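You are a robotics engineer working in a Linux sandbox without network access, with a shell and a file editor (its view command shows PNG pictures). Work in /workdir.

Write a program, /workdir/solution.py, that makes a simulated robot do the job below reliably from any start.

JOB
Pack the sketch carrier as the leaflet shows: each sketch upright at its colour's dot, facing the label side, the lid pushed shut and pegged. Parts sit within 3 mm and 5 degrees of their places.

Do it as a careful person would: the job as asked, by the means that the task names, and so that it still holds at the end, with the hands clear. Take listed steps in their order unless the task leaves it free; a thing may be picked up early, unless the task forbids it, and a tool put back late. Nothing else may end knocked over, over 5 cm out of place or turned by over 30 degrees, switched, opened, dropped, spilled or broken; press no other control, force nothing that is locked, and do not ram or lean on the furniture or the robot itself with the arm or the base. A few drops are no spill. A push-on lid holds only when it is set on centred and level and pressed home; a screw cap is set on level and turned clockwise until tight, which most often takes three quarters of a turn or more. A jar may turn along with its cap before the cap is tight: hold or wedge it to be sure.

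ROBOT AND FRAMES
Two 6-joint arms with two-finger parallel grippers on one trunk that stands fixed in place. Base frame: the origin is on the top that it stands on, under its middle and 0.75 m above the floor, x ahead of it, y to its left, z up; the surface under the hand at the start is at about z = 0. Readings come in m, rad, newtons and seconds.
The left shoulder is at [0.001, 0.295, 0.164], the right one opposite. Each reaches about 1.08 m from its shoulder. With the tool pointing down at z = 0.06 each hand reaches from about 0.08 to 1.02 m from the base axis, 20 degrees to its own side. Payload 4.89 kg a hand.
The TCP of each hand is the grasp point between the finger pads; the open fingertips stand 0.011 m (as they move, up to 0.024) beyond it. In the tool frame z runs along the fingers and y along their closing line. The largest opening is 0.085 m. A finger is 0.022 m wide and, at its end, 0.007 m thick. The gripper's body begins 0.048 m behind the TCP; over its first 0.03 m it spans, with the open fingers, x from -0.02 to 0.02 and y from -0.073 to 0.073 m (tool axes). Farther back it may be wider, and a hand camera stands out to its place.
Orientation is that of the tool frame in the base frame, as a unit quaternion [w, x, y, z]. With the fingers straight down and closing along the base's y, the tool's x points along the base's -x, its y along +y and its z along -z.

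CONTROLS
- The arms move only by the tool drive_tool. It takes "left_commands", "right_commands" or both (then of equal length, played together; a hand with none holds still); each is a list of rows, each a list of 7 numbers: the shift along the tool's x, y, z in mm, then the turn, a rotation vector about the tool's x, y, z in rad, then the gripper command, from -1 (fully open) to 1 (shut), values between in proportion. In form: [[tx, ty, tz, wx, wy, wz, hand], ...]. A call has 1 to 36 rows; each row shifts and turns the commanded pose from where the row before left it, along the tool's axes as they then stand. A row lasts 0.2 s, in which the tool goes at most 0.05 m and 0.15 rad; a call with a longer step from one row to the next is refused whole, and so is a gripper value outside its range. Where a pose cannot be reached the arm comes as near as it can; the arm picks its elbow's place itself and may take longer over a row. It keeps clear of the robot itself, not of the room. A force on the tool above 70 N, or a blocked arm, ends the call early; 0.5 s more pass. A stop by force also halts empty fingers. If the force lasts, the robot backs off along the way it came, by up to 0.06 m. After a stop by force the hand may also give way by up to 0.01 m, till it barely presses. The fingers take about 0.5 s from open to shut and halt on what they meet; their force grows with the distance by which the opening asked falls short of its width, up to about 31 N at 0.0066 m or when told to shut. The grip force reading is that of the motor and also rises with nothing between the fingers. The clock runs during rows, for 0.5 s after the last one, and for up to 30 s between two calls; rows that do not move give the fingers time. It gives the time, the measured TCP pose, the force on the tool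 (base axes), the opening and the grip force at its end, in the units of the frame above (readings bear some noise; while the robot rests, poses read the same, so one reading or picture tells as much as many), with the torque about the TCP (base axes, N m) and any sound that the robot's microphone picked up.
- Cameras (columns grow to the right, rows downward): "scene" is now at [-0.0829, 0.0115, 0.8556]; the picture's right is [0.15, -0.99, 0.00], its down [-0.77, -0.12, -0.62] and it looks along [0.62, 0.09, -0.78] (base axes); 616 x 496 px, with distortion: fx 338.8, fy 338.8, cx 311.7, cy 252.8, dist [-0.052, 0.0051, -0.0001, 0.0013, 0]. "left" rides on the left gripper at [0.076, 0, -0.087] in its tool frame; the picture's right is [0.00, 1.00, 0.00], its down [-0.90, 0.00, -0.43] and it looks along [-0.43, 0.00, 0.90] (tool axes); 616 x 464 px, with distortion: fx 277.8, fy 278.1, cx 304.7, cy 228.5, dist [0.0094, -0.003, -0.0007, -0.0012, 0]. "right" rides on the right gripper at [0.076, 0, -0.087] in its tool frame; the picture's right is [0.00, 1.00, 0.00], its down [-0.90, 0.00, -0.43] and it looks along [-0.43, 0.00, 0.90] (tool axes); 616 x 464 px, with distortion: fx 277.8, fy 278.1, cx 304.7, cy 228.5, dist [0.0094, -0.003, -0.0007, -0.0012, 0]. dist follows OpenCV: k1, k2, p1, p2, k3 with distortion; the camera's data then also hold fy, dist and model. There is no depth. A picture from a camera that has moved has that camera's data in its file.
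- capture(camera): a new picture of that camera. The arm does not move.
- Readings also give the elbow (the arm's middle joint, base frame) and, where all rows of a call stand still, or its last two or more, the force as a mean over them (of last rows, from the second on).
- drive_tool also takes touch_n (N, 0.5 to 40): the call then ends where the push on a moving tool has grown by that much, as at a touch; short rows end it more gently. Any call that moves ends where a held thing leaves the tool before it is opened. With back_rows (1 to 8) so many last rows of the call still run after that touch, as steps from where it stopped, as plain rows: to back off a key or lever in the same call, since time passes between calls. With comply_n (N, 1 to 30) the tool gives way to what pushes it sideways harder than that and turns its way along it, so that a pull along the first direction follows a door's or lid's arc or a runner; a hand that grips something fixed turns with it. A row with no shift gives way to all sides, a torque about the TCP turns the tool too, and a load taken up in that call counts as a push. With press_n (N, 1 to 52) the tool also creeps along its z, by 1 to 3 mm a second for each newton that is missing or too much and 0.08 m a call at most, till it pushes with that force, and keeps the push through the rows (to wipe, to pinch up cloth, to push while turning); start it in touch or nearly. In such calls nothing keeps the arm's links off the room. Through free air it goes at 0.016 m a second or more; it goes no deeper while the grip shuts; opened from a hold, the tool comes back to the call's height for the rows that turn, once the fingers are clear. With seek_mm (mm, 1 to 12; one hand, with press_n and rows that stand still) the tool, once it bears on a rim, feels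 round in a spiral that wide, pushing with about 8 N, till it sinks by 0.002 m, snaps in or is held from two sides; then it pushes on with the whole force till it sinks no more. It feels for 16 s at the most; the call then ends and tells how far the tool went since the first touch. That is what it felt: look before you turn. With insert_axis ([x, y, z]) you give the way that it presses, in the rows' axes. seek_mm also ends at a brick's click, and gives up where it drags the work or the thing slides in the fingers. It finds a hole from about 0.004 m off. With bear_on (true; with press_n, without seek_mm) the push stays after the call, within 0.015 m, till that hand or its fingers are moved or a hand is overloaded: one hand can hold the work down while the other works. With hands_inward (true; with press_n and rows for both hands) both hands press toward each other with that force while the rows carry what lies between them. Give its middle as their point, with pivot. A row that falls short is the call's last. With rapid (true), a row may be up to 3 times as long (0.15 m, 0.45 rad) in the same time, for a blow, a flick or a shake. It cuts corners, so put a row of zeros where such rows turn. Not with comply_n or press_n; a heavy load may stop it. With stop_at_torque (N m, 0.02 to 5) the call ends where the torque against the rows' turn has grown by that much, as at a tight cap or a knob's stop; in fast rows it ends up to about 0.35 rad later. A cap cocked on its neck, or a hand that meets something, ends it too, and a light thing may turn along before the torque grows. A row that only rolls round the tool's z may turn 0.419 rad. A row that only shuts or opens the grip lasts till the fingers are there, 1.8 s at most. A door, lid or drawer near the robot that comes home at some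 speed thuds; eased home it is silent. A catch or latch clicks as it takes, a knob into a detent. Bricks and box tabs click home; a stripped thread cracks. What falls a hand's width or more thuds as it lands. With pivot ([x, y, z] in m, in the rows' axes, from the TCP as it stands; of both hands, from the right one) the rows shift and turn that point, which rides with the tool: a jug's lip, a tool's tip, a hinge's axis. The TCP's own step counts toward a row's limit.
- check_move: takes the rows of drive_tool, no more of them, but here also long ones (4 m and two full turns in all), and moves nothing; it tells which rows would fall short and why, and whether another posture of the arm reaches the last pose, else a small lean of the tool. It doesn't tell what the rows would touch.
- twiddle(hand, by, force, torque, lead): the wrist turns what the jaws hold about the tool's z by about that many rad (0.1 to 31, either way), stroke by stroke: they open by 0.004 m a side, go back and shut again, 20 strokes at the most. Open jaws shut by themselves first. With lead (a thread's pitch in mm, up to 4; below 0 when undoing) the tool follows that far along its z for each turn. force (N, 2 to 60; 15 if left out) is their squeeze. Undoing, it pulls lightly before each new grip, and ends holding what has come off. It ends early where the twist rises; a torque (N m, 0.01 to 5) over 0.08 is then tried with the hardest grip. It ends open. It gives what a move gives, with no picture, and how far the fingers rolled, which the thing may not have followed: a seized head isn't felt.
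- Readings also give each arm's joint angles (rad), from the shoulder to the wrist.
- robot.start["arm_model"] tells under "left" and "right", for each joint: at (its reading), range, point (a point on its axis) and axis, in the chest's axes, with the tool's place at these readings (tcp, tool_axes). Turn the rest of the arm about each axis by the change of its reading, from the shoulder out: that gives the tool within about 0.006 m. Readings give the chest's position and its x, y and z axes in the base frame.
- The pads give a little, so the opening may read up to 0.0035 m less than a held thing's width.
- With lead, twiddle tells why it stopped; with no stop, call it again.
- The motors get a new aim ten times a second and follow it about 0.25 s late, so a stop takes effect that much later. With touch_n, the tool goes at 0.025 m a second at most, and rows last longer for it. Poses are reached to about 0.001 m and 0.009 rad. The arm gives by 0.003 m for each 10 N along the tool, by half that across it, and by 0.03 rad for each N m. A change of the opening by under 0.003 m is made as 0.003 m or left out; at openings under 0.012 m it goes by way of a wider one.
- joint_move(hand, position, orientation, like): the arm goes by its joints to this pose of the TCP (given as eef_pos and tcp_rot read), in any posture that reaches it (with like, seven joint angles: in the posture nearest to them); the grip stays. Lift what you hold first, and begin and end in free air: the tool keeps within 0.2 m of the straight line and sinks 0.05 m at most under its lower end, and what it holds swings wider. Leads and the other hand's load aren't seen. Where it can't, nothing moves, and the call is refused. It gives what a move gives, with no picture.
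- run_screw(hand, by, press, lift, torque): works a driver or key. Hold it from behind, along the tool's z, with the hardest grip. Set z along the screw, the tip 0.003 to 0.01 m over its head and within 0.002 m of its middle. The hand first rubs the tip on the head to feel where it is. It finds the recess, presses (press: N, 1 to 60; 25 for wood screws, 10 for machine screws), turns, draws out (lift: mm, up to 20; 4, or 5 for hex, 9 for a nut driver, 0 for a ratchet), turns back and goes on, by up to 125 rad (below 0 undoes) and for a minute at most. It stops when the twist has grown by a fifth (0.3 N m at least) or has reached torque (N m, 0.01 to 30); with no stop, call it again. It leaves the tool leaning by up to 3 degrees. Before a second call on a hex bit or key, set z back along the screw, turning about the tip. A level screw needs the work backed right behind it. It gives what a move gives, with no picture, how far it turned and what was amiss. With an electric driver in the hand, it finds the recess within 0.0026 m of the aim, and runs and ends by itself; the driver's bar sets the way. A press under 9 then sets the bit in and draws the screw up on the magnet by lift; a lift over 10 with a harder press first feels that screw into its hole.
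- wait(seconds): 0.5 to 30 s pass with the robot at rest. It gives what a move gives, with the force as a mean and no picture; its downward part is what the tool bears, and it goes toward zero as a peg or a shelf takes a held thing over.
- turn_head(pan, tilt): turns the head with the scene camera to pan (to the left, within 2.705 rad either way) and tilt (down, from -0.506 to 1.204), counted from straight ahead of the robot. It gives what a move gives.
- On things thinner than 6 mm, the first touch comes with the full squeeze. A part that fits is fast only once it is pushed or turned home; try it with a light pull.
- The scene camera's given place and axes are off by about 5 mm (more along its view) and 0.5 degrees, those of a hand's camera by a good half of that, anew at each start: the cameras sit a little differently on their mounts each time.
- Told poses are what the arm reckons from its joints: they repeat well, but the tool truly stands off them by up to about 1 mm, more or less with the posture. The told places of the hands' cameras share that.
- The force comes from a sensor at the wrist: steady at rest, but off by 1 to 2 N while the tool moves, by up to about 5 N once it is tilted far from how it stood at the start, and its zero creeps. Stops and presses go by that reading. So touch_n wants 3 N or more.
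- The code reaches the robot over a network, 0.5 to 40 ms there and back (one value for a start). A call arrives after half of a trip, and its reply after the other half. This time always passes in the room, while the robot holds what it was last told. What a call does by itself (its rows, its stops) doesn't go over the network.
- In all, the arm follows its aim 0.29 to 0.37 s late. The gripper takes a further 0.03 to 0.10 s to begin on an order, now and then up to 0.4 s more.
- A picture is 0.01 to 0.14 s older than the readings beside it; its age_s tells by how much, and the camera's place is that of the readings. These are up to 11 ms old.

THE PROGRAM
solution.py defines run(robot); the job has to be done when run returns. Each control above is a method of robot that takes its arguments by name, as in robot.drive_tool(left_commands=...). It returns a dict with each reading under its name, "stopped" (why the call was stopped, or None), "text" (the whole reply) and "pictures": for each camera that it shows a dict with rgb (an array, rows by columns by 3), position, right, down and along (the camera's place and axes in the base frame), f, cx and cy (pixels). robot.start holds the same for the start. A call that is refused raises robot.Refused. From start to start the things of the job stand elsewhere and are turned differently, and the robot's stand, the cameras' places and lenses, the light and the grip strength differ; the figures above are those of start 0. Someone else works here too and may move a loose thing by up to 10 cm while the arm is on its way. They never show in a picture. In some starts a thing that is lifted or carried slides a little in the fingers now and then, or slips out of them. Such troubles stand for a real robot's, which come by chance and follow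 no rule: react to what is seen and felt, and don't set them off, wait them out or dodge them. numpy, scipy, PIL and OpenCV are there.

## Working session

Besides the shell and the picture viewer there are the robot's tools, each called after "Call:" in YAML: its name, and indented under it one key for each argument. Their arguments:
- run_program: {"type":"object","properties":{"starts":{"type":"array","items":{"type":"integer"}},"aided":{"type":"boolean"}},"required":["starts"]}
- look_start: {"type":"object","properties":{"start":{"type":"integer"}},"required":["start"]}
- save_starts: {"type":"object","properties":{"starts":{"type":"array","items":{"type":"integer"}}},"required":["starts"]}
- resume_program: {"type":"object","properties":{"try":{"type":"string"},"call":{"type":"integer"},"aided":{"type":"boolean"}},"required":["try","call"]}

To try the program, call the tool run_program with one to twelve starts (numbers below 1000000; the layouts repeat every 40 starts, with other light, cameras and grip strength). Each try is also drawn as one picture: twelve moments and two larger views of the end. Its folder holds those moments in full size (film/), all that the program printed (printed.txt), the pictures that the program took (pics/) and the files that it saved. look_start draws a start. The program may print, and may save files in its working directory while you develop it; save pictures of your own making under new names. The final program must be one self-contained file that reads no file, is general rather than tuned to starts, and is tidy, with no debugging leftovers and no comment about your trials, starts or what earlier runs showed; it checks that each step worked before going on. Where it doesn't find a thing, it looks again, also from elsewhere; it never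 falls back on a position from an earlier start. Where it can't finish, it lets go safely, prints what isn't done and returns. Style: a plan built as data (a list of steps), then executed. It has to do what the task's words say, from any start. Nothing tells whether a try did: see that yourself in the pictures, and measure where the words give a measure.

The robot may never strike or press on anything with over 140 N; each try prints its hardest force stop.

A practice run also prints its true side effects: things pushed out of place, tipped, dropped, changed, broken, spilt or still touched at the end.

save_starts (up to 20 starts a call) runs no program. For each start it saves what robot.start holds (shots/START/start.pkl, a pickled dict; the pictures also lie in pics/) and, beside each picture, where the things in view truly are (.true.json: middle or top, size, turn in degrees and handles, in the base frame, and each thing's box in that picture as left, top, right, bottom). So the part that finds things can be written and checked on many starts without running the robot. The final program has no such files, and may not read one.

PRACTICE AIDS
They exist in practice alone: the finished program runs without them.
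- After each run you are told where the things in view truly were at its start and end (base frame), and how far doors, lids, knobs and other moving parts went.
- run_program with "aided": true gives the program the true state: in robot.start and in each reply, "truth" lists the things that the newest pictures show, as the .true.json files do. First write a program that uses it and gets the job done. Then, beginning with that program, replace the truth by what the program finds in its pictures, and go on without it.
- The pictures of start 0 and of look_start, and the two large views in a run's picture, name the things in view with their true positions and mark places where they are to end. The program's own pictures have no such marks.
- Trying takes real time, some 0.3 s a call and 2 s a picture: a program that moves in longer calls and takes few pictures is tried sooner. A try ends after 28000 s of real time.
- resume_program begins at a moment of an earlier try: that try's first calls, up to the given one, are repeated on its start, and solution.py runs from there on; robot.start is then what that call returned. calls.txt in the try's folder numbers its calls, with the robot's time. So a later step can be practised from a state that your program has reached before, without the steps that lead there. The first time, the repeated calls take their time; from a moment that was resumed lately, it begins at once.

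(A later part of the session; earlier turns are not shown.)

Call:
run_program:
  starts: [38,1,2,8,39,12,33,27,20,6]
  aided: true

```text
start 38: the program ran to its end; ended at 643 s after 429 calls; force stops 1, the hardest at 70 N; side effects: none; picture: runs/054_start38/film.png
truly, at the start (base frame, m): pink sea sketch middle [0.511, -0.22, 0.056], turned 90.0 degrees; yellow sea sketch middle [0.401, 0.355, 0.056], turned 90.0 degrees; blue sea sketch middle [0.401, -0.22, 0.056], turned 90.0 degrees; green sea sketch middle [0.511, 0.355, 0.056], turned 90.0 degrees; orange sea sketch middle [0.621, -0.22, 0.056], turned 90.0 degrees; purple sea sketch middle [0.621, 0.355, 0.056], turned 90.0 degrees; sliding lid middle [0.562, 0.187, 0.023], turned 78.0 degrees; locking peg middle [0.568, -0.073, 0.027], turned -104.0 degrees; sketch carrier middle [0.465, 0.006, 0.065], turned 90.0 degrees; sketch carrier work board middle [0.5, 0.05, 0.015], turned 90.0 degrees; sketch carrier leaflet middle [0.172, 0.031, 0.133], turned 92.0 degrees
truly, at the end (base frame, m): pink sea sketch middle [0.511, -0.22, 0.056], turned 90.0 degrees; yellow sea sketch middle [0.331, 0.359, 0.011], turned 95.0 degrees; blue sea sketch middle [0.334, -0.22, 0.012], turned 90.0 degrees; green sea sketch middle [0.511, 0.355, 0.056], turned 90.0 degrees; orange sea sketch middle [0.621, -0.22, 0.056], turned 90.0 degrees; purple sea sketch middle [0.621, 0.355, 0.056], turned 90.0 degrees; sliding lid middle [0.562, 0.187, 0.023], turned 78.0 degrees
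pack the yellow sketch: it slipped out of the left hand
pack the yellow sketch: there is no room for the fingers round it
pack the yellow sketch: there is no room for the fingers round it
pack the blue sketch: it slipped out of the right hand
pack the blue sketch: stopped in row 8 (right hand): the force on the tool passed its limit at 70 N (the readings are from after the stop); the commanded pose is now the measured one
pack the blue sketch: there is no room for the fingers round it
Not done: pack the yellow sketch; pack the blue sketch; take the hands away

start 1: the program ran to its end; ended at 436 s after 323 calls; force stops 0; side effects: none; picture: runs/054_start1/film.png
truly, at the start (base frame, m): pink sea sketch middle [0.611, -0.17, 0.056], turned 90.0 degrees; yellow sea sketch middle [0.501, 0.405, 0.056], turned 90.0 degrees; blue sea sketch middle [0.501, -0.17, 0.056], turned 90.0 degrees; green sea sketch middle [0.611, 0.405, 0.056], turned 90.0 degrees; orange sea sketch middle [0.721, -0.17, 0.056], turned 90.0 degrees; purple sea sketch middle [0.721, 0.405, 0.056], turned 90.0 degrees; sliding lid middle [0.657, 0.242, 0.023], turned 12.0 degrees; locking peg middle [0.662, -0.047, 0.027], turned -44.0 degrees; sketch carrier middle [0.565, 0.056, 0.065], turned 90.0 degrees; sketch carrier leaflet middle [0.319, 0.184, 0.133], turned 91.0 degrees; sketch carrier work board middle [0.6, 0.1, 0.015], turned 90.0 degrees
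truly, at the end (base frame, m): pink sea sketch middle [0.61, -0.17, 0.056], turned 90.0 degrees; yellow sea sketch middle [0.595, 0.05, 0.062], turned 90.0 degrees; blue sea sketch middle [0.502, 0.292, 0.012], turned -83.0 degrees; green sea sketch middle [0.61, 0.405, 0.056], turned 90.0 degrees; orange sea sketch middle [0.72, -0.17, 0.056], turned 90.0 degrees; purple sea sketch middle [0.72, 0.405, 0.056], turned 90.0 degrees; sliding lid middle [0.657, 0.242, 0.023], turned 12.0 degrees; sketch carrier leaflet middle [0.319, 0.184, 0.133], turned 91.0 degrees
pack the yellow sketch: it slipped out of the left hand
pack the blue sketch: it slipped out of the right hand
pack the blue sketch: it slipped out of the left hand
pack the blue sketch: it doesn't tip up
Not done: pack the blue sketch; take the hands away

start 2: the program ran to its end; ended at 597 s after 379 calls; force stops 0; side effects: none; picture: runs/054_start2/film.png
truly, at the start (base frame, m): pink sea sketch middle [0.511, -0.22, 0.056], turned 90.0 degrees; yellow sea sketch middle [0.401, 0.355, 0.056], turned 90.0 degrees; blue sea sketch middle [0.401, -0.22, 0.056], turned 90.0 degrees; green sea sketch middle [0.511, 0.355, 0.056], turned 90.0 degrees; orange sea sketch middle [0.621, -0.22, 0.056], turned 90.0 degrees; purple sea sketch middle [0.621, 0.355, 0.056], turned 90.0 degrees; sliding lid middle [0.588, 0.186, 0.023], turned 90.0 degrees; locking peg middle [0.589, -0.125, 0.027], turned 112.0 degrees; sketch carrier middle [0.465, 0.006, 0.065], turned 90.0 degrees; sketch carrier work board middle [0.5, 0.05, 0.015], turned 90.0 degrees; sketch carrier leaflet middle [0.189, 0.066, 0.133], turned 84.0 degrees
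truly, at the end (base frame, m): pink sea sketch middle [0.511, -0.22, 0.056], turned 90.0 degrees; yellow sea sketch middle [0.495, 0.0, 0.062], turned 90.0 degrees; blue sea sketch middle [0.335, -0.222, 0.012], turned 87.0 degrees; green sea sketch middle [0.511, 0.355, 0.056], turned 90.0 degrees; orange sea sketch middle [0.621, -0.22, 0.056], turned 90.0 degrees; purple sea sketch middle [0.621, 0.355, 0.056], turned 90.0 degrees; sliding lid middle [0.588, 0.186, 0.023], turned 90.0 degrees; locking peg middle [0.589, -0.125, 0.027], turned 112.0 degrees; sketch carrier leaflet middle [0.189, 0.066, 0.133], turned 84.0 degrees
pack the yellow sketch: it slipped out of the left hand
pack the blue sketch: it slipped out of the right hand
pack the blue sketch: there is no room for the fingers round it
pack the blue sketch: there is no room for the fingers round it
Not done: pack the blue sketch; take the hands away

start 8: the program ran to its end; ended at 673 s after 476 calls; force stops 0; side effects: none; picture: runs/054_start8/film.png
truly, at the start (base frame, m): pink sea sketch middle [0.511, -0.32, 0.056], turned 90.0 degrees; yellow sea sketch middle [0.401, 0.255, 0.056], turned 90.0 degrees; blue sea sketch middle [0.401, -0.32, 0.056], turned 90.0 degrees; green sea sketch middle [0.511, 0.255, 0.056], turned 90.0 degrees; orange sea sketch middle [0.621, -0.32, 0.056], turned 90.0 degrees; purple sea sketch middle [0.621, 0.255, 0.056], turned 90.0 degrees; sliding lid middle [0.588, 0.086, 0.023], turned 90.0 degrees; locking peg middle [0.67, -0.159, 0.016], turned -56.0 degrees; sketch carrier leaflet middle [0.186, -0.064, 0.133], turned 88.0 degrees; sketch carrier middle [0.465, -0.094, 0.065], turned 90.0 degrees; sketch carrier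 work board middle [0.5, -0.05, 0.015], turned 90.0 degrees
truly, at the end (base frame, m): pink sea sketch middle [0.511, -0.32, 0.056], turned 90.0 degrees; yellow sea sketch middle [0.495, -0.1, 0.062], turned 90.0 degrees; blue sea sketch middle [0.342, -0.289, 0.013], turned 85.0 degrees; green sea sketch middle [0.511, 0.255, 0.056], turned 90.0 degrees; orange sea sketch middle [0.621, -0.32, 0.056], turned 90.0 degrees; purple sea sketch middle [0.621, 0.255, 0.056], turned 90.0 degrees; sliding lid middle [0.588, 0.086, 0.023], turned 90.0 degrees; locking peg middle [0.67, -0.159, 0.016], turned -56.0 degrees; sketch carrier middle [0.465, -0.094, 0.065], turned 90.0 degrees; sketch carrier leaflet middle [0.197, -0.066, 0.133], turned 91.0 degrees
pack the yellow sketch: it slipped out of the left hand
pack the blue sketch: it slipped out of the right hand
pack the blue sketch: there is no room for the fingers round it
pack the blue sketch: there is no room for the fingers round it
Not done: pack the blue sketch; take the hands away

start 39: the program ran to its end; ended at 295 s after 246 calls; force stops 0; side effects: none; picture: runs/054_start39/film.png
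truly, at the start (base frame, m): pink sea sketch middle [0.511, -0.22, 0.056], turned 90.0 degrees; yellow sea sketch middle [0.401, 0.355, 0.056], turned 90.0 degrees; blue sea sketch middle [0.401, -0.22, 0.056], turned 90.0 degrees; green sea sketch middle [0.511, 0.355, 0.056], turned 90.0 degrees; orange sea sketch middle [0.621, -0.22, 0.056], turned 90.0 degrees; purple sea sketch middle [0.621, 0.355, 0.056], turned 90.0 degrees; sliding lid middle [0.541, 0.182, 0.023], turned 6.0 degrees; locking peg middle [0.655, -0.044, 0.027], turned 148.0 degrees; sketch carrier middle [0.465, 0.006, 0.065], turned 90.0 degrees; sketch carrier work board middle [0.5, 0.05, 0.015], turned 90.0 degrees; sketch carrier leaflet middle [0.185, -0.007, 0.133], turned 91.0 degrees
truly, at the end (base frame, m): pink sea sketch middle [0.511, -0.22, 0.056], turned 90.0 degrees; yellow sea sketch middle [0.496, 0.0, 0.062], turned 90.0 degrees; blue sea sketch middle [0.477, -0.001, 0.062], turned 90.0 degrees; green sea sketch middle [0.511, 0.355, 0.056], turned 90.0 degrees; orange sea sketch middle [0.621, -0.22, 0.056], turned 90.0 degrees; purple sea sketch middle [0.621, 0.355, 0.056], turned 90.0 degrees; sliding lid middle [0.541, 0.182, 0.023], turned 7.0 degrees; locking peg middle [0.655, -0.044, 0.027], turned 148.0 degrees
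pack the yellow sketch: it slipped out of the left hand
pack the blue sketch: it slipped out of the right hand
The carrier is packed, shut and pegged.

start 12: the program ran to its end; ended at 594 s after 372 calls; force stops 0; side effects: none; picture: runs/054_start12/film.png
truly, at the start (base frame, m): pink sea sketch middle [0.561, -0.22, 0.056], turned 90.0 degrees; yellow sea sketch middle [0.451, 0.355, 0.056], turned 90.0 degrees; blue sea sketch middle [0.451, -0.22, 0.056], turned 90.0 degrees; green sea sketch middle [0.561, 0.355, 0.056], turned 90.0 degrees; orange sea sketch middle [0.671, -0.22, 0.056], turned 90.0 degrees; purple sea sketch middle [0.671, 0.355, 0.056], turned 90.0 degrees; sliding lid middle [0.604, 0.195, 0.023], turned 176.0 degrees; locking peg middle [0.687, -0.084, 0.027], turned 171.0 degrees; sketch carrier middle [0.515, 0.006, 0.065], turned 90.0 degrees; sketch carrier work board middle [0.55, 0.05, 0.015], turned 90.0 degrees; sketch carrier leaflet middle [0.226, 0.073, 0.133], turned 82.0 degrees
truly, at the end (base frame, m): pink sea sketch middle [0.561, -0.22, 0.056], turned 90.0 degrees; yellow sea sketch middle [0.545, -0.001, 0.062], turned 90.0 degrees; blue sea sketch middle [0.382, -0.22, 0.011], turned 90.0 degrees; green sea sketch middle [0.561, 0.355, 0.056], turned 90.0 degrees; orange sea sketch middle [0.671, -0.22, 0.056], turned 90.0 degrees; purple sea sketch middle [0.671, 0.355, 0.056], turned 90.0 degrees; sliding lid middle [0.604, 0.195, 0.023], turned 176.0 degrees; locking peg middle [0.687, -0.084, 0.027], turned 171.0 degrees; sketch carrier leaflet middle [0.226, 0.073, 0.133], turned 82.0 degrees
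pack the yellow sketch: it slipped out of the left hand
pack the blue sketch: it slipped out of the right hand
pack the blue sketch: there is no room for the fingers round it
pack the blue sketch: there is no room for the fingers round it
Not done: pack the blue sketch; take the hands away

start 33: the program ran to its end; ended at 345 s after 275 calls; force stops 0; side effects: none; picture: runs/054_start33/film.png
truly, at the start (base frame, m): pink sea sketch middle [0.661, -0.27, 0.056], turned 90.0 degrees; yellow sea sketch middle [0.551, 0.305, 0.056], turned 90.0 degrees; blue sea sketch middle [0.551, -0.27, 0.056], turned 90.0 degrees; green sea sketch middle [0.661, 0.305, 0.056], turned 90.0 degrees; orange sea sketch middle [0.771, -0.27, 0.056], turned 90.0 degrees; purple sea sketch middle [0.771, 0.305, 0.056], turned 90.0 degrees; sliding lid middle [0.738, 0.136, 0.023], turned 90.0 degrees; locking peg middle [0.69, -0.163, 0.027], turned -23.0 degrees; sketch carrier leaflet middle [0.348, 0.009, 0.133], turned 98.0 degrees; sketch carrier middle [0.615, -0.044, 0.065], turned 90.0 degrees
truly, at the end (base frame, m): pink sea sketch middle [0.661, -0.27, 0.056], turned 90.0 degrees; yellow sea sketch middle [0.646, -0.05, 0.062], turned 90.0 degrees; blue sea sketch middle [0.627, -0.051, 0.062], turned 90.0 degrees; green sea sketch middle [0.661, 0.305, 0.056], turned 90.0 degrees; orange sea sketch middle [0.771, -0.27, 0.056], turned 90.0 degrees; purple sea sketch middle [0.771, 0.305, 0.056], turned 90.0 degrees; sliding lid middle [0.738, 0.136, 0.023], turned 90.0 degrees; locking peg middle [0.69, -0.163, 0.027], turned -23.0 degrees; sketch carrier leaflet middle [0.348, 0.009, 0.133], turned 98.0 degrees
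pack the yellow sketch: it slipped out of the left hand
pack the blue sketch: it slipped out of the right hand
The carrier is packed, shut and pegged.

start 27: the program ran to its end; ended at 187 s after 149 calls; force stops 0; side effects: none; picture: runs/054_start27/film.png
truly, at the start (base frame, m): pink sea sketch middle [0.561, -0.17, 0.056], turned 90.0 degrees; yellow sea sketch middle [0.451, 0.405, 0.056], turned 90.0 degrees; blue sea sketch middle [0.451, -0.17, 0.056], turned 90.0 degrees; green sea sketch middle [0.561, 0.405, 0.056], turned 90.0 degrees; orange sea sketch middle [0.671, -0.17, 0.056], turned 90.0 degrees; purple sea sketch middle [0.671, 0.405, 0.056], turned 90.0 degrees; sliding lid middle [0.638, 0.236, 0.023], turned 90.0 degrees; locking peg middle [0.704, -0.011, 0.027], turned -67.0 degrees; sketch carrier middle [0.515, 0.056, 0.065], turned 90.0 degrees; sketch carrier work board middle [0.55, 0.1, 0.015], turned 90.0 degrees; sketch carrier leaflet middle [0.235, 0.152, 0.133], turned 93.0 degrees
truly, at the end (base frame, m): pink sea sketch middle [0.561, -0.17, 0.056], turned 90.0 degrees; yellow sea sketch middle [0.546, 0.049, 0.062], turned 90.0 degrees; blue sea sketch middle [0.527, 0.049, 0.062], turned 90.0 degrees; green sea sketch middle [0.561, 0.405, 0.056], turned 90.0 degrees; orange sea sketch middle [0.671, -0.17, 0.056], turned 90.0 degrees; purple sea sketch middle [0.671, 0.405, 0.056], turned 90.0 degrees; sliding lid middle [0.638, 0.236, 0.023], turned 90.0 degrees; locking peg middle [0.704, -0.011, 0.027], turned -67.0 degrees; sketch carrier leaflet middle [0.236, 0.152, 0.133], turned 93.0 degrees
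pack the yellow sketch: it slipped out of the left hand
pack the blue sketch: it slipped out of the right hand
The carrier is packed, shut and pegged.

start 20: the program ran to its end; ended at 316 s after 247 calls; force stops 0; side effects: none; picture: runs/054_start20/film.png
truly, at the start (base frame, m): pink sea sketch middle [0.611, -0.32, 0.056], turned 90.0 degrees; yellow sea sketch middle [0.501, 0.255, 0.056], turned 90.0 degrees; blue sea sketch middle [0.501, -0.32, 0.056], turned 90.0 degrees; green sea sketch middle [0.611, 0.255, 0.056], turned 90.0 degrees; orange sea sketch middle [0.721, -0.32, 0.056], turned 90.0 degrees; purple sea sketch middle [0.721, 0.255, 0.056], turned 90.0 degrees; sliding lid middle [0.688, 0.086, 0.023], turned 90.0 degrees; locking peg middle [0.778, -0.164, 0.016], turned 15.0 degrees; sketch carrier middle [0.565, -0.094, 0.065], turned 90.0 degrees; sketch carrier work board middle [0.6, -0.05, 0.015], turned 90.0 degrees; sketch carrier leaflet middle [0.287, -0.142, 0.133], turned 89.0 degrees
truly, at the end (base frame, m): pink sea sketch middle [0.611, -0.32, 0.056], turned 90.0 degrees; yellow sea sketch middle [0.596, -0.102, 0.062], turned 90.0 degrees; blue sea sketch middle [0.577, -0.102, 0.062], turned 90.0 degrees; green sea sketch middle [0.611, 0.255, 0.056], turned 90.0 degrees; orange sea sketch middle [0.721, -0.32, 0.056], turned 90.0 degrees; purple sea sketch middle [0.721, 0.255, 0.056], turned 90.0 degrees; sliding lid middle [0.688, 0.086, 0.023], turned 90.0 degrees; locking peg middle [0.778, -0.164, 0.016], turned 15.0 degrees; sketch carrier leaflet middle [0.291, -0.144, 0.133], turned 91.0 degrees
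pack the yellow sketch: it slipped out of the left hand
pack the blue sketch: it slipped out of the right hand
The carrier is packed, shut and pegged.

start 6: the program ran to its end; ended at 183 s after 149 calls; force stops 0; side effects: none; picture: runs/054_start6/film.png
truly, at the start (base frame, m): pink sea sketch middle [0.561, -0.22, 0.056], turned 90.0 degrees; yellow sea sketch middle [0.451, 0.355, 0.056], turned 90.0 degrees; blue sea sketch middle [0.451, -0.22, 0.056], turned 90.0 degrees; green sea sketch middle [0.561, 0.355, 0.056], turned 90.0 degrees; orange sea sketch middle [0.671, -0.22, 0.056], turned 90.0 degrees; purple sea sketch middle [0.671, 0.355, 0.056], turned 90.0 degrees; sliding lid middle [0.673, 0.2, 0.023], turned 2.0 degrees; locking peg middle [0.618, -0.034, 0.027], turned -103.0 degrees; sketch carrier middle [0.515, 0.006, 0.065], turned 90.0 degrees; sketch carrier work board middle [0.55, 0.05, 0.015], turned 90.0 degrees; sketch carrier leaflet middle [0.216, 0.048, 0.133], turned 85.0 degrees
truly, at the end (base frame, m): pink sea sketch middle [0.561, -0.22, 0.056], turned 90.0 degrees; yellow sea sketch middle [0.546, 0.0, 0.062], turned 90.0 degrees; blue sea sketch middle [0.526, 0.0, 0.062], turned 90.0 degrees; green sea sketch middle [0.561, 0.355, 0.056], turned 90.0 degrees; orange sea sketch middle [0.671, -0.22, 0.056], turned 90.0 degrees; purple sea sketch middle [0.671, 0.355, 0.056], turned 90.0 degrees; sliding lid middle [0.673, 0.2, 0.023], turned 2.0 degrees; sketch carrier leaflet middle [0.216, 0.048, 0.133], turned 85.0 degrees
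pack the yellow sketch: it slipped out of the left hand
pack the blue sketch: it slipped out of the right hand
The carrier is packed, shut and pegged.
```

```bash
cd /workdir; ls runs | tail -15; wc -l src/*.py; cat src/l_fallen.py
```

```text
053_start14
053_start21
053_start29
053_start38
053_start9
054_start1
054_start12
054_start2
054_start20
054_start27
054_start33
054_start38
054_start39
054_start6
054_start8
   109 src/a_head.py
   165 src/b_view.py
   106 src/c_carrier.py
    22 src/c_leaflet.py
   288 src/d_sketch.py
    82 src/e_lid.py
    92 src/f_peg.py
    97 src/g_arm.py
   172 src/h_hand.py
    97 src/i_job.py
    75 src/j_room.py
   136 src/k_sketches.py
   333 src/l_fallen.py
   314 src/m_lidpeg.py
    46 src/n_plan.py
  2134 total


# ---------------------------------------------------------------- picking up a fallen sketch
# Its edges are counted in quarter turns from the picture's top.

SURE = 0.68
# The tool's slant against the sketch, how deep the fingers come in, and how far they then slide in under a low edge.
ENTRIES = [(0, 0.016, 0), (15, 0.014, 0), (25, 0.012, 0), (35, 0.014, 0), (35, 0.011, 0), (45, 0.012, 0), (45, 0.009, 0),
           (35, 0.004, 0.011), (35, 0.001, 0.011)]
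TIP_UP, CARRY_Z = 25, 0.29
Pinch = namedtuple("Pinch", "merit pose slide opening held")
Tilting = namedtuple("Tilting", "merit pose press edge pinches")
Drag = namedtuple("Drag", "merit press end")


def edge_frame(sketch, edge):
    """The frame in the middle of an edge, with z pointing away from the sketch."""
    return sketch * Pose(np.zeros(3), about("x", 90 * edge)) * Pose(UP * SKETCH_HALF[2 - edge % 2])


def turned_up(sketch):
    return sketch if sketch.axes[2, 0] > 0 else sketch * flat_pose(0, 0, 180)


def sight_in_carrier(job, name):
    """The pose in which a dropped sketch would be in the carrier, and how sure it is that it's there."""
    hand = job.use(job.hand_for(job.stands[name].origin))
    views = [hand.look_from(job.carrier * Pose([x, -0.01, 0.27], pointing(-90)), opening=0.015) for x in (-0.09, -0.03, 0.03, 0.09)]
    job.see_carrier(views[-1])
    sketch, sureness = find_in_carrier(views, name, job.carrier)
    return turned_up(sketch), sureness


def fallen_spots(job, name):
    """Rough poses of a dropped sketch, from pictures of ever more of the space that it may have got to."""
    stand, carrier = job.stands[name].origin, job.carrier.origin
    lost_at, midway = job.lost_at.get(name, stand) * [1, 1, 0], (stand + carrier) / 2
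    looks = [(lost_at, lean) for lean in ([0, 0], [0.5, 0], [-0.5, 0])] + [(midway, lean) for lean in ([0, 0], [0, 0.6], [0, -0.6])]
    for point, lean in looks + [(stand + share * (carrier - stand), [0, 0]) for share in (0.9, -0.3, 1.6)]:
        hand = job.use(job.hand_for(point))
        pose = hand.facing(point, [*lean, 1], 0.4)
        if pose is not None:
            view = hand.look_from(pose, opening=0.015)
            job.see_carrier(view)
            sketch, sureness = find_fallen(view, name, job.faces[name], point, 0.22)
            if sureness > 0.5:
                yield sketch


def sight_fallen(job, name, sketch, obstacles):
    """The sketch's pose from two close looks that agree; or None."""
    hand, fits = job.use(job.hand_for(sketch.origin)), []
    for aside in [(0, 0), (0.6, 0), (-0.6, 0), (0, 0.6), (0, -0.6)]:
        pose = hand.facing(sketch.origin, turned_up(sketch).axes[:, 0] + [*aside, 1], 0.25)
        if pose is None or clearance(obstacles, pose, 0.015) < 0.015:
            continue
        seen, sureness = find_fallen(hand.look_from(pose, opening=0.015), name, job.faces[name], sketch.origin, 0.06, [sketch])
        if sureness < SURE:
            continue
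        sketch = turned_up(seen)
        for earlier in fits:
            for miss in ways_up(earlier.inverse() * sketch):
                if np.linalg.norm(miss.origin) < 0.005 and np.linalg.norm(turn_of(miss.axes)) < 0.12:
                    return earlier.nudged(np.r_[miss.origin, turn_of(miss.axes)] / 2)
        fits.append(sketch)
    return None


def awkwardness(job, pose):
    """Grows as the arm on that side would come near the leaflet, or fold up against itself."""
    arm = job.hand_for(pose.backed(0.2).origin).arm
    joints = arm.joints_for(pose)
    if joints is None:
        return 0.1
    gap = cdist(arm.links(joints).reshape(-1, 3), leaflet_points(job)).min()
    return 20 * max(0, 0.05 - gap) ** 2 + 0.3 * max(0, joints[2] - 2.55)


def drawback(job, pose):
    """Grows with earlier goes from about this pose, and with an awkward arm."""
    def likeness(tried, back, spread):
        apart = np.linalg.norm(pose.backed(back).origin - tried.backed(back).origin)
        return np.exp(-(apart / spread) ** 2) * (pose.axes[:, 1] @ tried.axes[:, 1]) ** 4

    return awkwardness(job, pose) + sum(0.01 * likeness(tried, 0.1, 0.05) + 0.035 * likeness(tried, -0.02, 0.02) for tried in job.tried)


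def best_first(options, count=20):
    return sorted(options, key=lambda option: -option.merit)[:count]


def untried(options):
    return [option for option in best_first(options) if option.merit > -0.025]


def pinches(job, sketch, obstacles):
    """Ways to get one finger under a raised or overhanging edge and the other over it, with the tool steeper than the sketch."""
    for edge, offset, (slant, depth, slide) in itertools.product(range(4), (0, 0.36, -0.36, 0.72, -0.72, 0.86, -0.86), ENTRIES):
        wedge, held_depth = depth * np.tan(np.radians(slant)), depth + 0.75 * slide
        opening = wedge + SKETCH_THICKNESS + 0.011
        frame = edge_frame(sketch, edge) * Pose([0, offset * SKETCH_HALF[1 + edge % 2], 0])
        for yaw in (-90, 90):
            pose = frame * Pose(np.zeros(3), about("y", slant)) * Pose([wedge / 2, 0, finger_reach(opening) - depth], pointing(yaw))
            end = pose.shifted(-slide * frame.axes[:, 2])
            if pose.axes[2, 2] < -0.5 and min(floor_gap(job, at, opening) for at in (pose, end)) > (-0.001 if slide else 0.002):
                room = min(0.008, *(clearance(obstacles, at, opening) for at in (pose.backed(0.025), pose, end)))
                if room > 0.002:
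                    merit = room - 0.00006 * slant + 0.4 * (held_depth - 0.016) - 0.3 * slide - 0.002 * abs(offset) - drawback(job, pose)
                    grip = frame * Pose(UP * (finger_reach(opening) - held_depth), pointing(yaw))
                    yield Pinch(merit, pose, end.origin - pose.origin, opening, grip.inverse() * sketch)


def can_pinch(hand, pinch):
    return hand.reaches(pinch.pose.backed(0.025), pinch.pose, pinch.pose.at_height(max(CARRY_Z, pinch.pose.origin[2] + 0.13)))


def close_on(job, hand, pinch):
    job.tried.append(pinch.pose)
    hand.travel(pinch.pose.backed(0.025), pinch.pose, opening=pinch.opening)
    hand.reach_for(pinch.pose)
    if pinch.slide.any():
        hand.move(hand.aim.shifted(pinch.slide), step=0.003)
    hand.move(opening=0.0, still=4)


def pinch_raised_edge(job, sketch, obstacles):
    """Shuts a hand on a sketch that has an edge off the board; gives the hand and how it holds it, or None."""
    for pinch in untried(pinches(job, sketch, obstacles)):
        hand = job.use(job.hand_for(pinch.pose.backed(0.2).origin))
        if can_pinch(hand, pinch):
            close_on(job, hand, pinch)
            return hand, pinch.held
    return None


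def swung(sketch, edge, degrees):
    """The motion that shoves a long edge of a lying sketch a little and raises it, with the opposite edge as the hinge."""
    hinge = edge_frame(sketch, edge) * Pose([-SKETCH_HALF[0], 0, -SKETCH_HEIGHT])
    return hinge * Pose(-UP * (0.003 + 0.00024 * degrees), about("y", degrees)) * hinge.inverse()


def tiltings(job, sketch, obstacles):
    """Ways for one hand to tip up a lying sketch, with a finger on its face and the other against an edge."""
    for edge, offset, yaw in itertools.product((0, 2), (-0.015, 0.015), (-90, 90)):
        frame = edge_frame(sketch, edge) * Pose([SKETCH_HALF[0], offset, -0.0395], about("y", 88))
        press, swing = frame * Pose(UP * finger_reach(0.085), pointing(yaw)), swung(sketch, edge, TIP_UP)
        if job.inset(edge_frame(sketch, edge + 2).origin) < -0.005 < job.inset(sketch.origin) or floor_gap(job, press, 0.085) < -0.004:
            continue
        room = min(clearance(obstacles, press, 0.085), clearance(obstacles, swing * press, 0.085), 0.008)
        options = best_first(pinches(job, swing * sketch, np.r_[obstacles, gripper_points(swing * press, 0.085)])) if room > 0.002 else []
        if options:
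            yield Tilting(room + options[0].merit - drawback(job, swing * press), swing * press, press, edge, options)


def tip_up(job, hand, sketch, tilting):
    """Tips up a lying sketch; gives how much higher than thought it lay."""
    job.tried.append(tilting.pose)
    press = tilting.press
    hand.move(press.raised(0.03), press.raised(0.01), step=0.015)
    if not hand.move(press.raised(-0.015), step=0.002, touch=4) or hand.pose.origin[2] > press.origin[2] + 0.005:
        raise Trouble("the fingers don't come down on it")
    felt = Pose(UP * (hand.pose.origin[2] - press.origin[2]))
    shoved = press.shifted(-0.003 * edge_frame(sketch, tilting.edge).axes[:, 2])
    hand.move(felt * swung(sketch, tilting.edge, 0) * shoved, felt * swung(sketch, tilting.edge, 0) * shoved.raised(-0.005), step=0.003)
    hand.move(*(felt * swung(sketch, tilting.edge, angle) * shoved.raised(-0.005) for angle in np.linspace(5, TIP_UP, 5)), step=0.006)
    if hand.read("ft_force")[2] < 3:
        raise Trouble("it doesn't tip up")
    return felt.raised(0.002)


def tip_up_and_pinch(job, sketch, obstacles):
    """Lets one hand tip up a sketch that lies flat, and shuts the other on it; gives that hand and how it holds it, or None."""
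    options = untried(tiltings(job, sketch, obstacles)) if sketch.axes[2, 0] > 0.99 else []
    for tilting, helper in itertools.product(options, (job.hand_for(sketch.origin), job.other(job.hand_for(sketch.origin)))):
        hand, above = job.other(job.use(helper)), tilting.pose.raised(0.025)
        if not helper.reaches(above, tilting.press, tilting.pose, tilting.pose.backed(0.045)):
            continue
        helper.travel(above, tilting.press, tilting.pose, opening=0.085, still=2)
        pinch = next((pinch for pinch in tilting.pinches if can_pinch(hand, pinch)), None)
        if pinch is not None:
            close_on(job, hand, pinch._replace(pose=tip_up(job, helper, sketch, tilting) * pinch.pose))
            helper.move(helper.aim.backed(0.04), step=0.005)
            helper.park()
            return hand, pinch.held
    return None


def dragged(sketch, shift, obstacles):
    """The pose of a lying sketch after a drag, in which its low side stays down and the other rides on things; None if they bar it."""
    def in_line_with(pose):
        return np.all(np.abs(pose.inverse().point(obstacles)[:, 1:]) < SKETCH_HALF[1:] + 0.002, 1)

    moved, slope = sketch.shifted(shift), np.degrees(np.arccos(sketch.axes[2, 0]))
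    overhead = in_line_with(sketch) & (sketch.inverse().point(obstacles)[:, 0] > 0.008)
    foot = flat_pose(0, 0, heading(-sketch.axes[:, 0])).shifted(moved.point(-SKETCH_HALF * np.sign(sketch.axes[2])))
    props = foot.inverse().point(obstacles[in_line_with(moved) & ~overhead])
    slopes = np.degrees(np.arctan2(props[:, 2], props[:, 0]))
    if len(props) and (slopes.max() > 1.9 * slope or props[slopes.argmax(), 0] < 1.2 * foot.inverse().point(moved.origin)[0]):
        return None
    return foot * Pose(np.zeros(3), about("y", slope - slopes.max(initial=0))) * foot.inverse() * moved


def shove_lines(job, sketch):
    """Lines, with their merits, for a finger that shoves a sketch back by its low edge after it has tipped off the board."""
    uphill = about("z", heading(-sketch.axes[:, 0]))[:, 0]
    edge = min(range(4), key=lambda edge: edge_frame(sketch, edge).axes[:, 2] @ uphill)
    needed = next((up for up in np.arange(0, 0.06, 0.001) if job.inset(sketch.origin + up * uphill) > 0.007), 0.06)
    for aside in (0, 0.015, -0.015, 0.03, -0.03):
        behind = edge_frame(sketch, edge).point([0, aside, 0.016]) * [1, 1, 0]
        yield 0.1 - abs(aside), behind, behind + (needed + 0.007) * uphill


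def drag_lines(job, sketch, obstacles):
    """Lines, with their merits, for a finger that drags a sketch by its face: to where it can be pinched, or has more room."""
    uphill = about("z", heading(-sketch.axes[:, 0] if sketch.axes[2, 0] < 0.9995 else sketch.axes[:, 2]))
    for up, aside in itertools.product((0, 0.014, 0.028, -0.04), (0, 0.022, -0.022, 0.044, -0.044)):
        end = dragged(sketch, uphill @ [up, aside, 0], obstacles) if up or aside else None
        if end is not None and job.inset(end.origin) > min(0.006, job.inset(sketch.origin) - 0.004):
            room = np.linalg.norm(obstacles - end.origin, axis=1).min(initial=0.2)
            merit = max((pinch.merit for pinch in pinches(job, end, obstacles)), default=room - 1)
            spot = [SKETCH_HALF[0], *(-0.015 * uphill[:, 0] @ sketch.axes[:, 1:])]
            slippage = 0.35 * uphill @ [up, aside, 0]
            yield merit - 0.02 * abs(aside), sketch.point(spot), end.point(spot) + slippage


def drags(job, sketch, obstacles):
    """Ways to drag a sketch with shut fingers."""
    tipped_off = lowest_z(sketch) < BOARD_Z / 2 < sketch.origin[2] and job.inset(sketch.origin) < 0.007
    lines = itertools.chain(shove_lines(job, sketch) if tipped_off else [], drag_lines(job, sketch, obstacles))
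    for (merit, *ends), yaw in itertools.product(lines, (-90, 0, 90, 180)):
        poses = [Pose(point, pointing(yaw)).backed(finger_reach(0)) for point in ends]
        if all(clearance(obstacles, pose, 0) > 0.003 for pose in poses):
            yield Drag(merit, *poses)


def drag_free(job, sketch, obstacles):
    hand = job.use(job.hand_for(sketch.origin))
    drag = next((drag for drag in best_first(drags(job, sketch, obstacles)) if hand.reaches(drag.press, drag.end)), None)
    if drag is None:
        raise Trouble("there is no room for the fingers round it")
    hand.travel(drag.press.raised(0.015), drag.press, drag.end, opening=0.001)
    if hand.move(drag.press.raised(-0.01), step=0.002, touch=4):
        hand.move(hand.aim.shifted(drag.end.origin - drag.press.origin).raised(-0.001), step=0.003, touch=10)
    hand.move(hand.aim.raised(0.03), step=0.01)


def held_out(job, hand, held, yaw):
    """The pose in which a hand holds a sketch out to the other one."""
    axes = pointing(yaw, 45 * np.sign(yaw) * hand.outward)
    place = [max(job.carrier.origin[0] + 0.03, 0.56), job.carrier.origin[1] + 0.18, 0.2]
    return Pose(place - axes @ held.origin, axes)


def inspect_held(job, hand, name, held):
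    """The sketch's pose in the hand's frame, from a look at its painted face by the other hand's camera."""
    other = job.other(hand)
    yaws = sorted((-90, 90), key=lambda yaw: (held_out(job, hand, held, yaw) * held).axes[0, 0])
    for lean, yaw in itertools.product((0.35, 0.7), yaws):
        job.use(hand).travel(held_out(job, hand, held, yaw))
        hand.check_grip()
        guess = hand.pose * held
        pose = other.facing(guess.origin, [-0.9, lean * other.outward, 1], 0.27)
        sketch = None if pose is None else find_held(other.look_from(pose, opening=0.015), job.faces[name], guess)
        if sketch is not None:
            seen = hand.pose.inverse() * sketch
            return Pose(seen.origin * [1, 0, 1], seen.axes)
    raise Trouble("its painted face doesn't show")


def hand_over(job, hand, held):
    """Passes a sketch on, to be taken by its top edge or else by a side; gives its pose in the new grip."""
    other, offers = job.other(hand), []
    for yaw, edge in itertools.product((-90, 90), range(4)):
        pose = held_out(job, hand, held, yaw)
        frame = edge_frame(pose * held, edge)
        if frame.axes[:, 2] @ unit(UP + [0, other.outward, 0]) > 0.7:
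            offers.append((min(edge, 4 - edge), pose, frame.backed(SKETCH_HALF[2]) * SKETCH_GRIP))
    _, pose, grasp = min(offers, key=lambda offer: offer[0])
    job.use(hand).travel(pose)
    other.travel(grasp.backed(0.05), grasp, opening=0.03)
    hand.check_grip()
    other.take(grasp, SKETCH_THICKNESS)
    other.picked_at = grasp.raised(BOARD_Z - lowest_z(pose * held))
    hand.release(0.03, 0.05)
    hand.park()
    return grasp.inverse() * pose * held


def locate_fallen(job, name):
    """The pose of a dropped sketch; the sketches that it may lie against are looked for first."""
    for other in COLOURS:
        if other not in job.stands:
            with contextlib.suppress(Unseen):
                job.stands[other] = sight_standing(job, other, sketch_spots(job, other))[1]
    inside, sureness = sight_in_carrier(job, name)
    lost_over_it = name in job.lost_at and job.on_carrier(job.lost_at[name])
    if sureness < (0.45 if lost_over_it else SURE) or inside.axes[2, 0] > 0.75:
        for rough in fallen_spots(job, name):
            sketch = sight_fallen(job, name, rough, obstacle_points(job, name, rough.origin))
            if sketch is not None:
                return sketch
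    if sureness < SURE / 2:
        raise Unseen("it doesn't show")
    return inside


def pinch_fallen(job, name):
    """Gives a hand that is shut on the dropped sketch, and the sketch's pose in its frame."""
    for _ in range(3):
        sketch = locate_fallen(job, name)
        obstacles = obstacle_points(job, name, sketch.origin)
        taken = pinch_raised_edge(job, sketch, obstacles) or tip_up_and_pinch(job, sketch, obstacles)
        if taken is not None:
            return taken
        drag_free(job, sketch, obstacles)
    job.tried.clear()
    raise Trouble("there is no room for the fingers round it")


def take_fallen(job, name):
    """Picks up a dropped sketch and passes it from hand to hand till one has it by its top edge."""
    hand, held = pinch_fallen(job, name)
    hand.check_grip()
    hand.lift(CARRY_Z, gently=0.06)
    job.tried.clear()
    for _ in range(6):
        held = inspect_held(job, hand, name, held)
        off = held * SKETCH_GRIP
        if np.linalg.norm(off.origin) < 0.005 and np.linalg.norm(turn_of(off.axes)) < 0.05:
            job.use(hand).picked_at = job.stands[name] * SKETCH_GRIP
            return hand
        hand, held = job.other(hand), hand_over(job, hand, held)
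    raise Trouble("it can't be turned upright")
```

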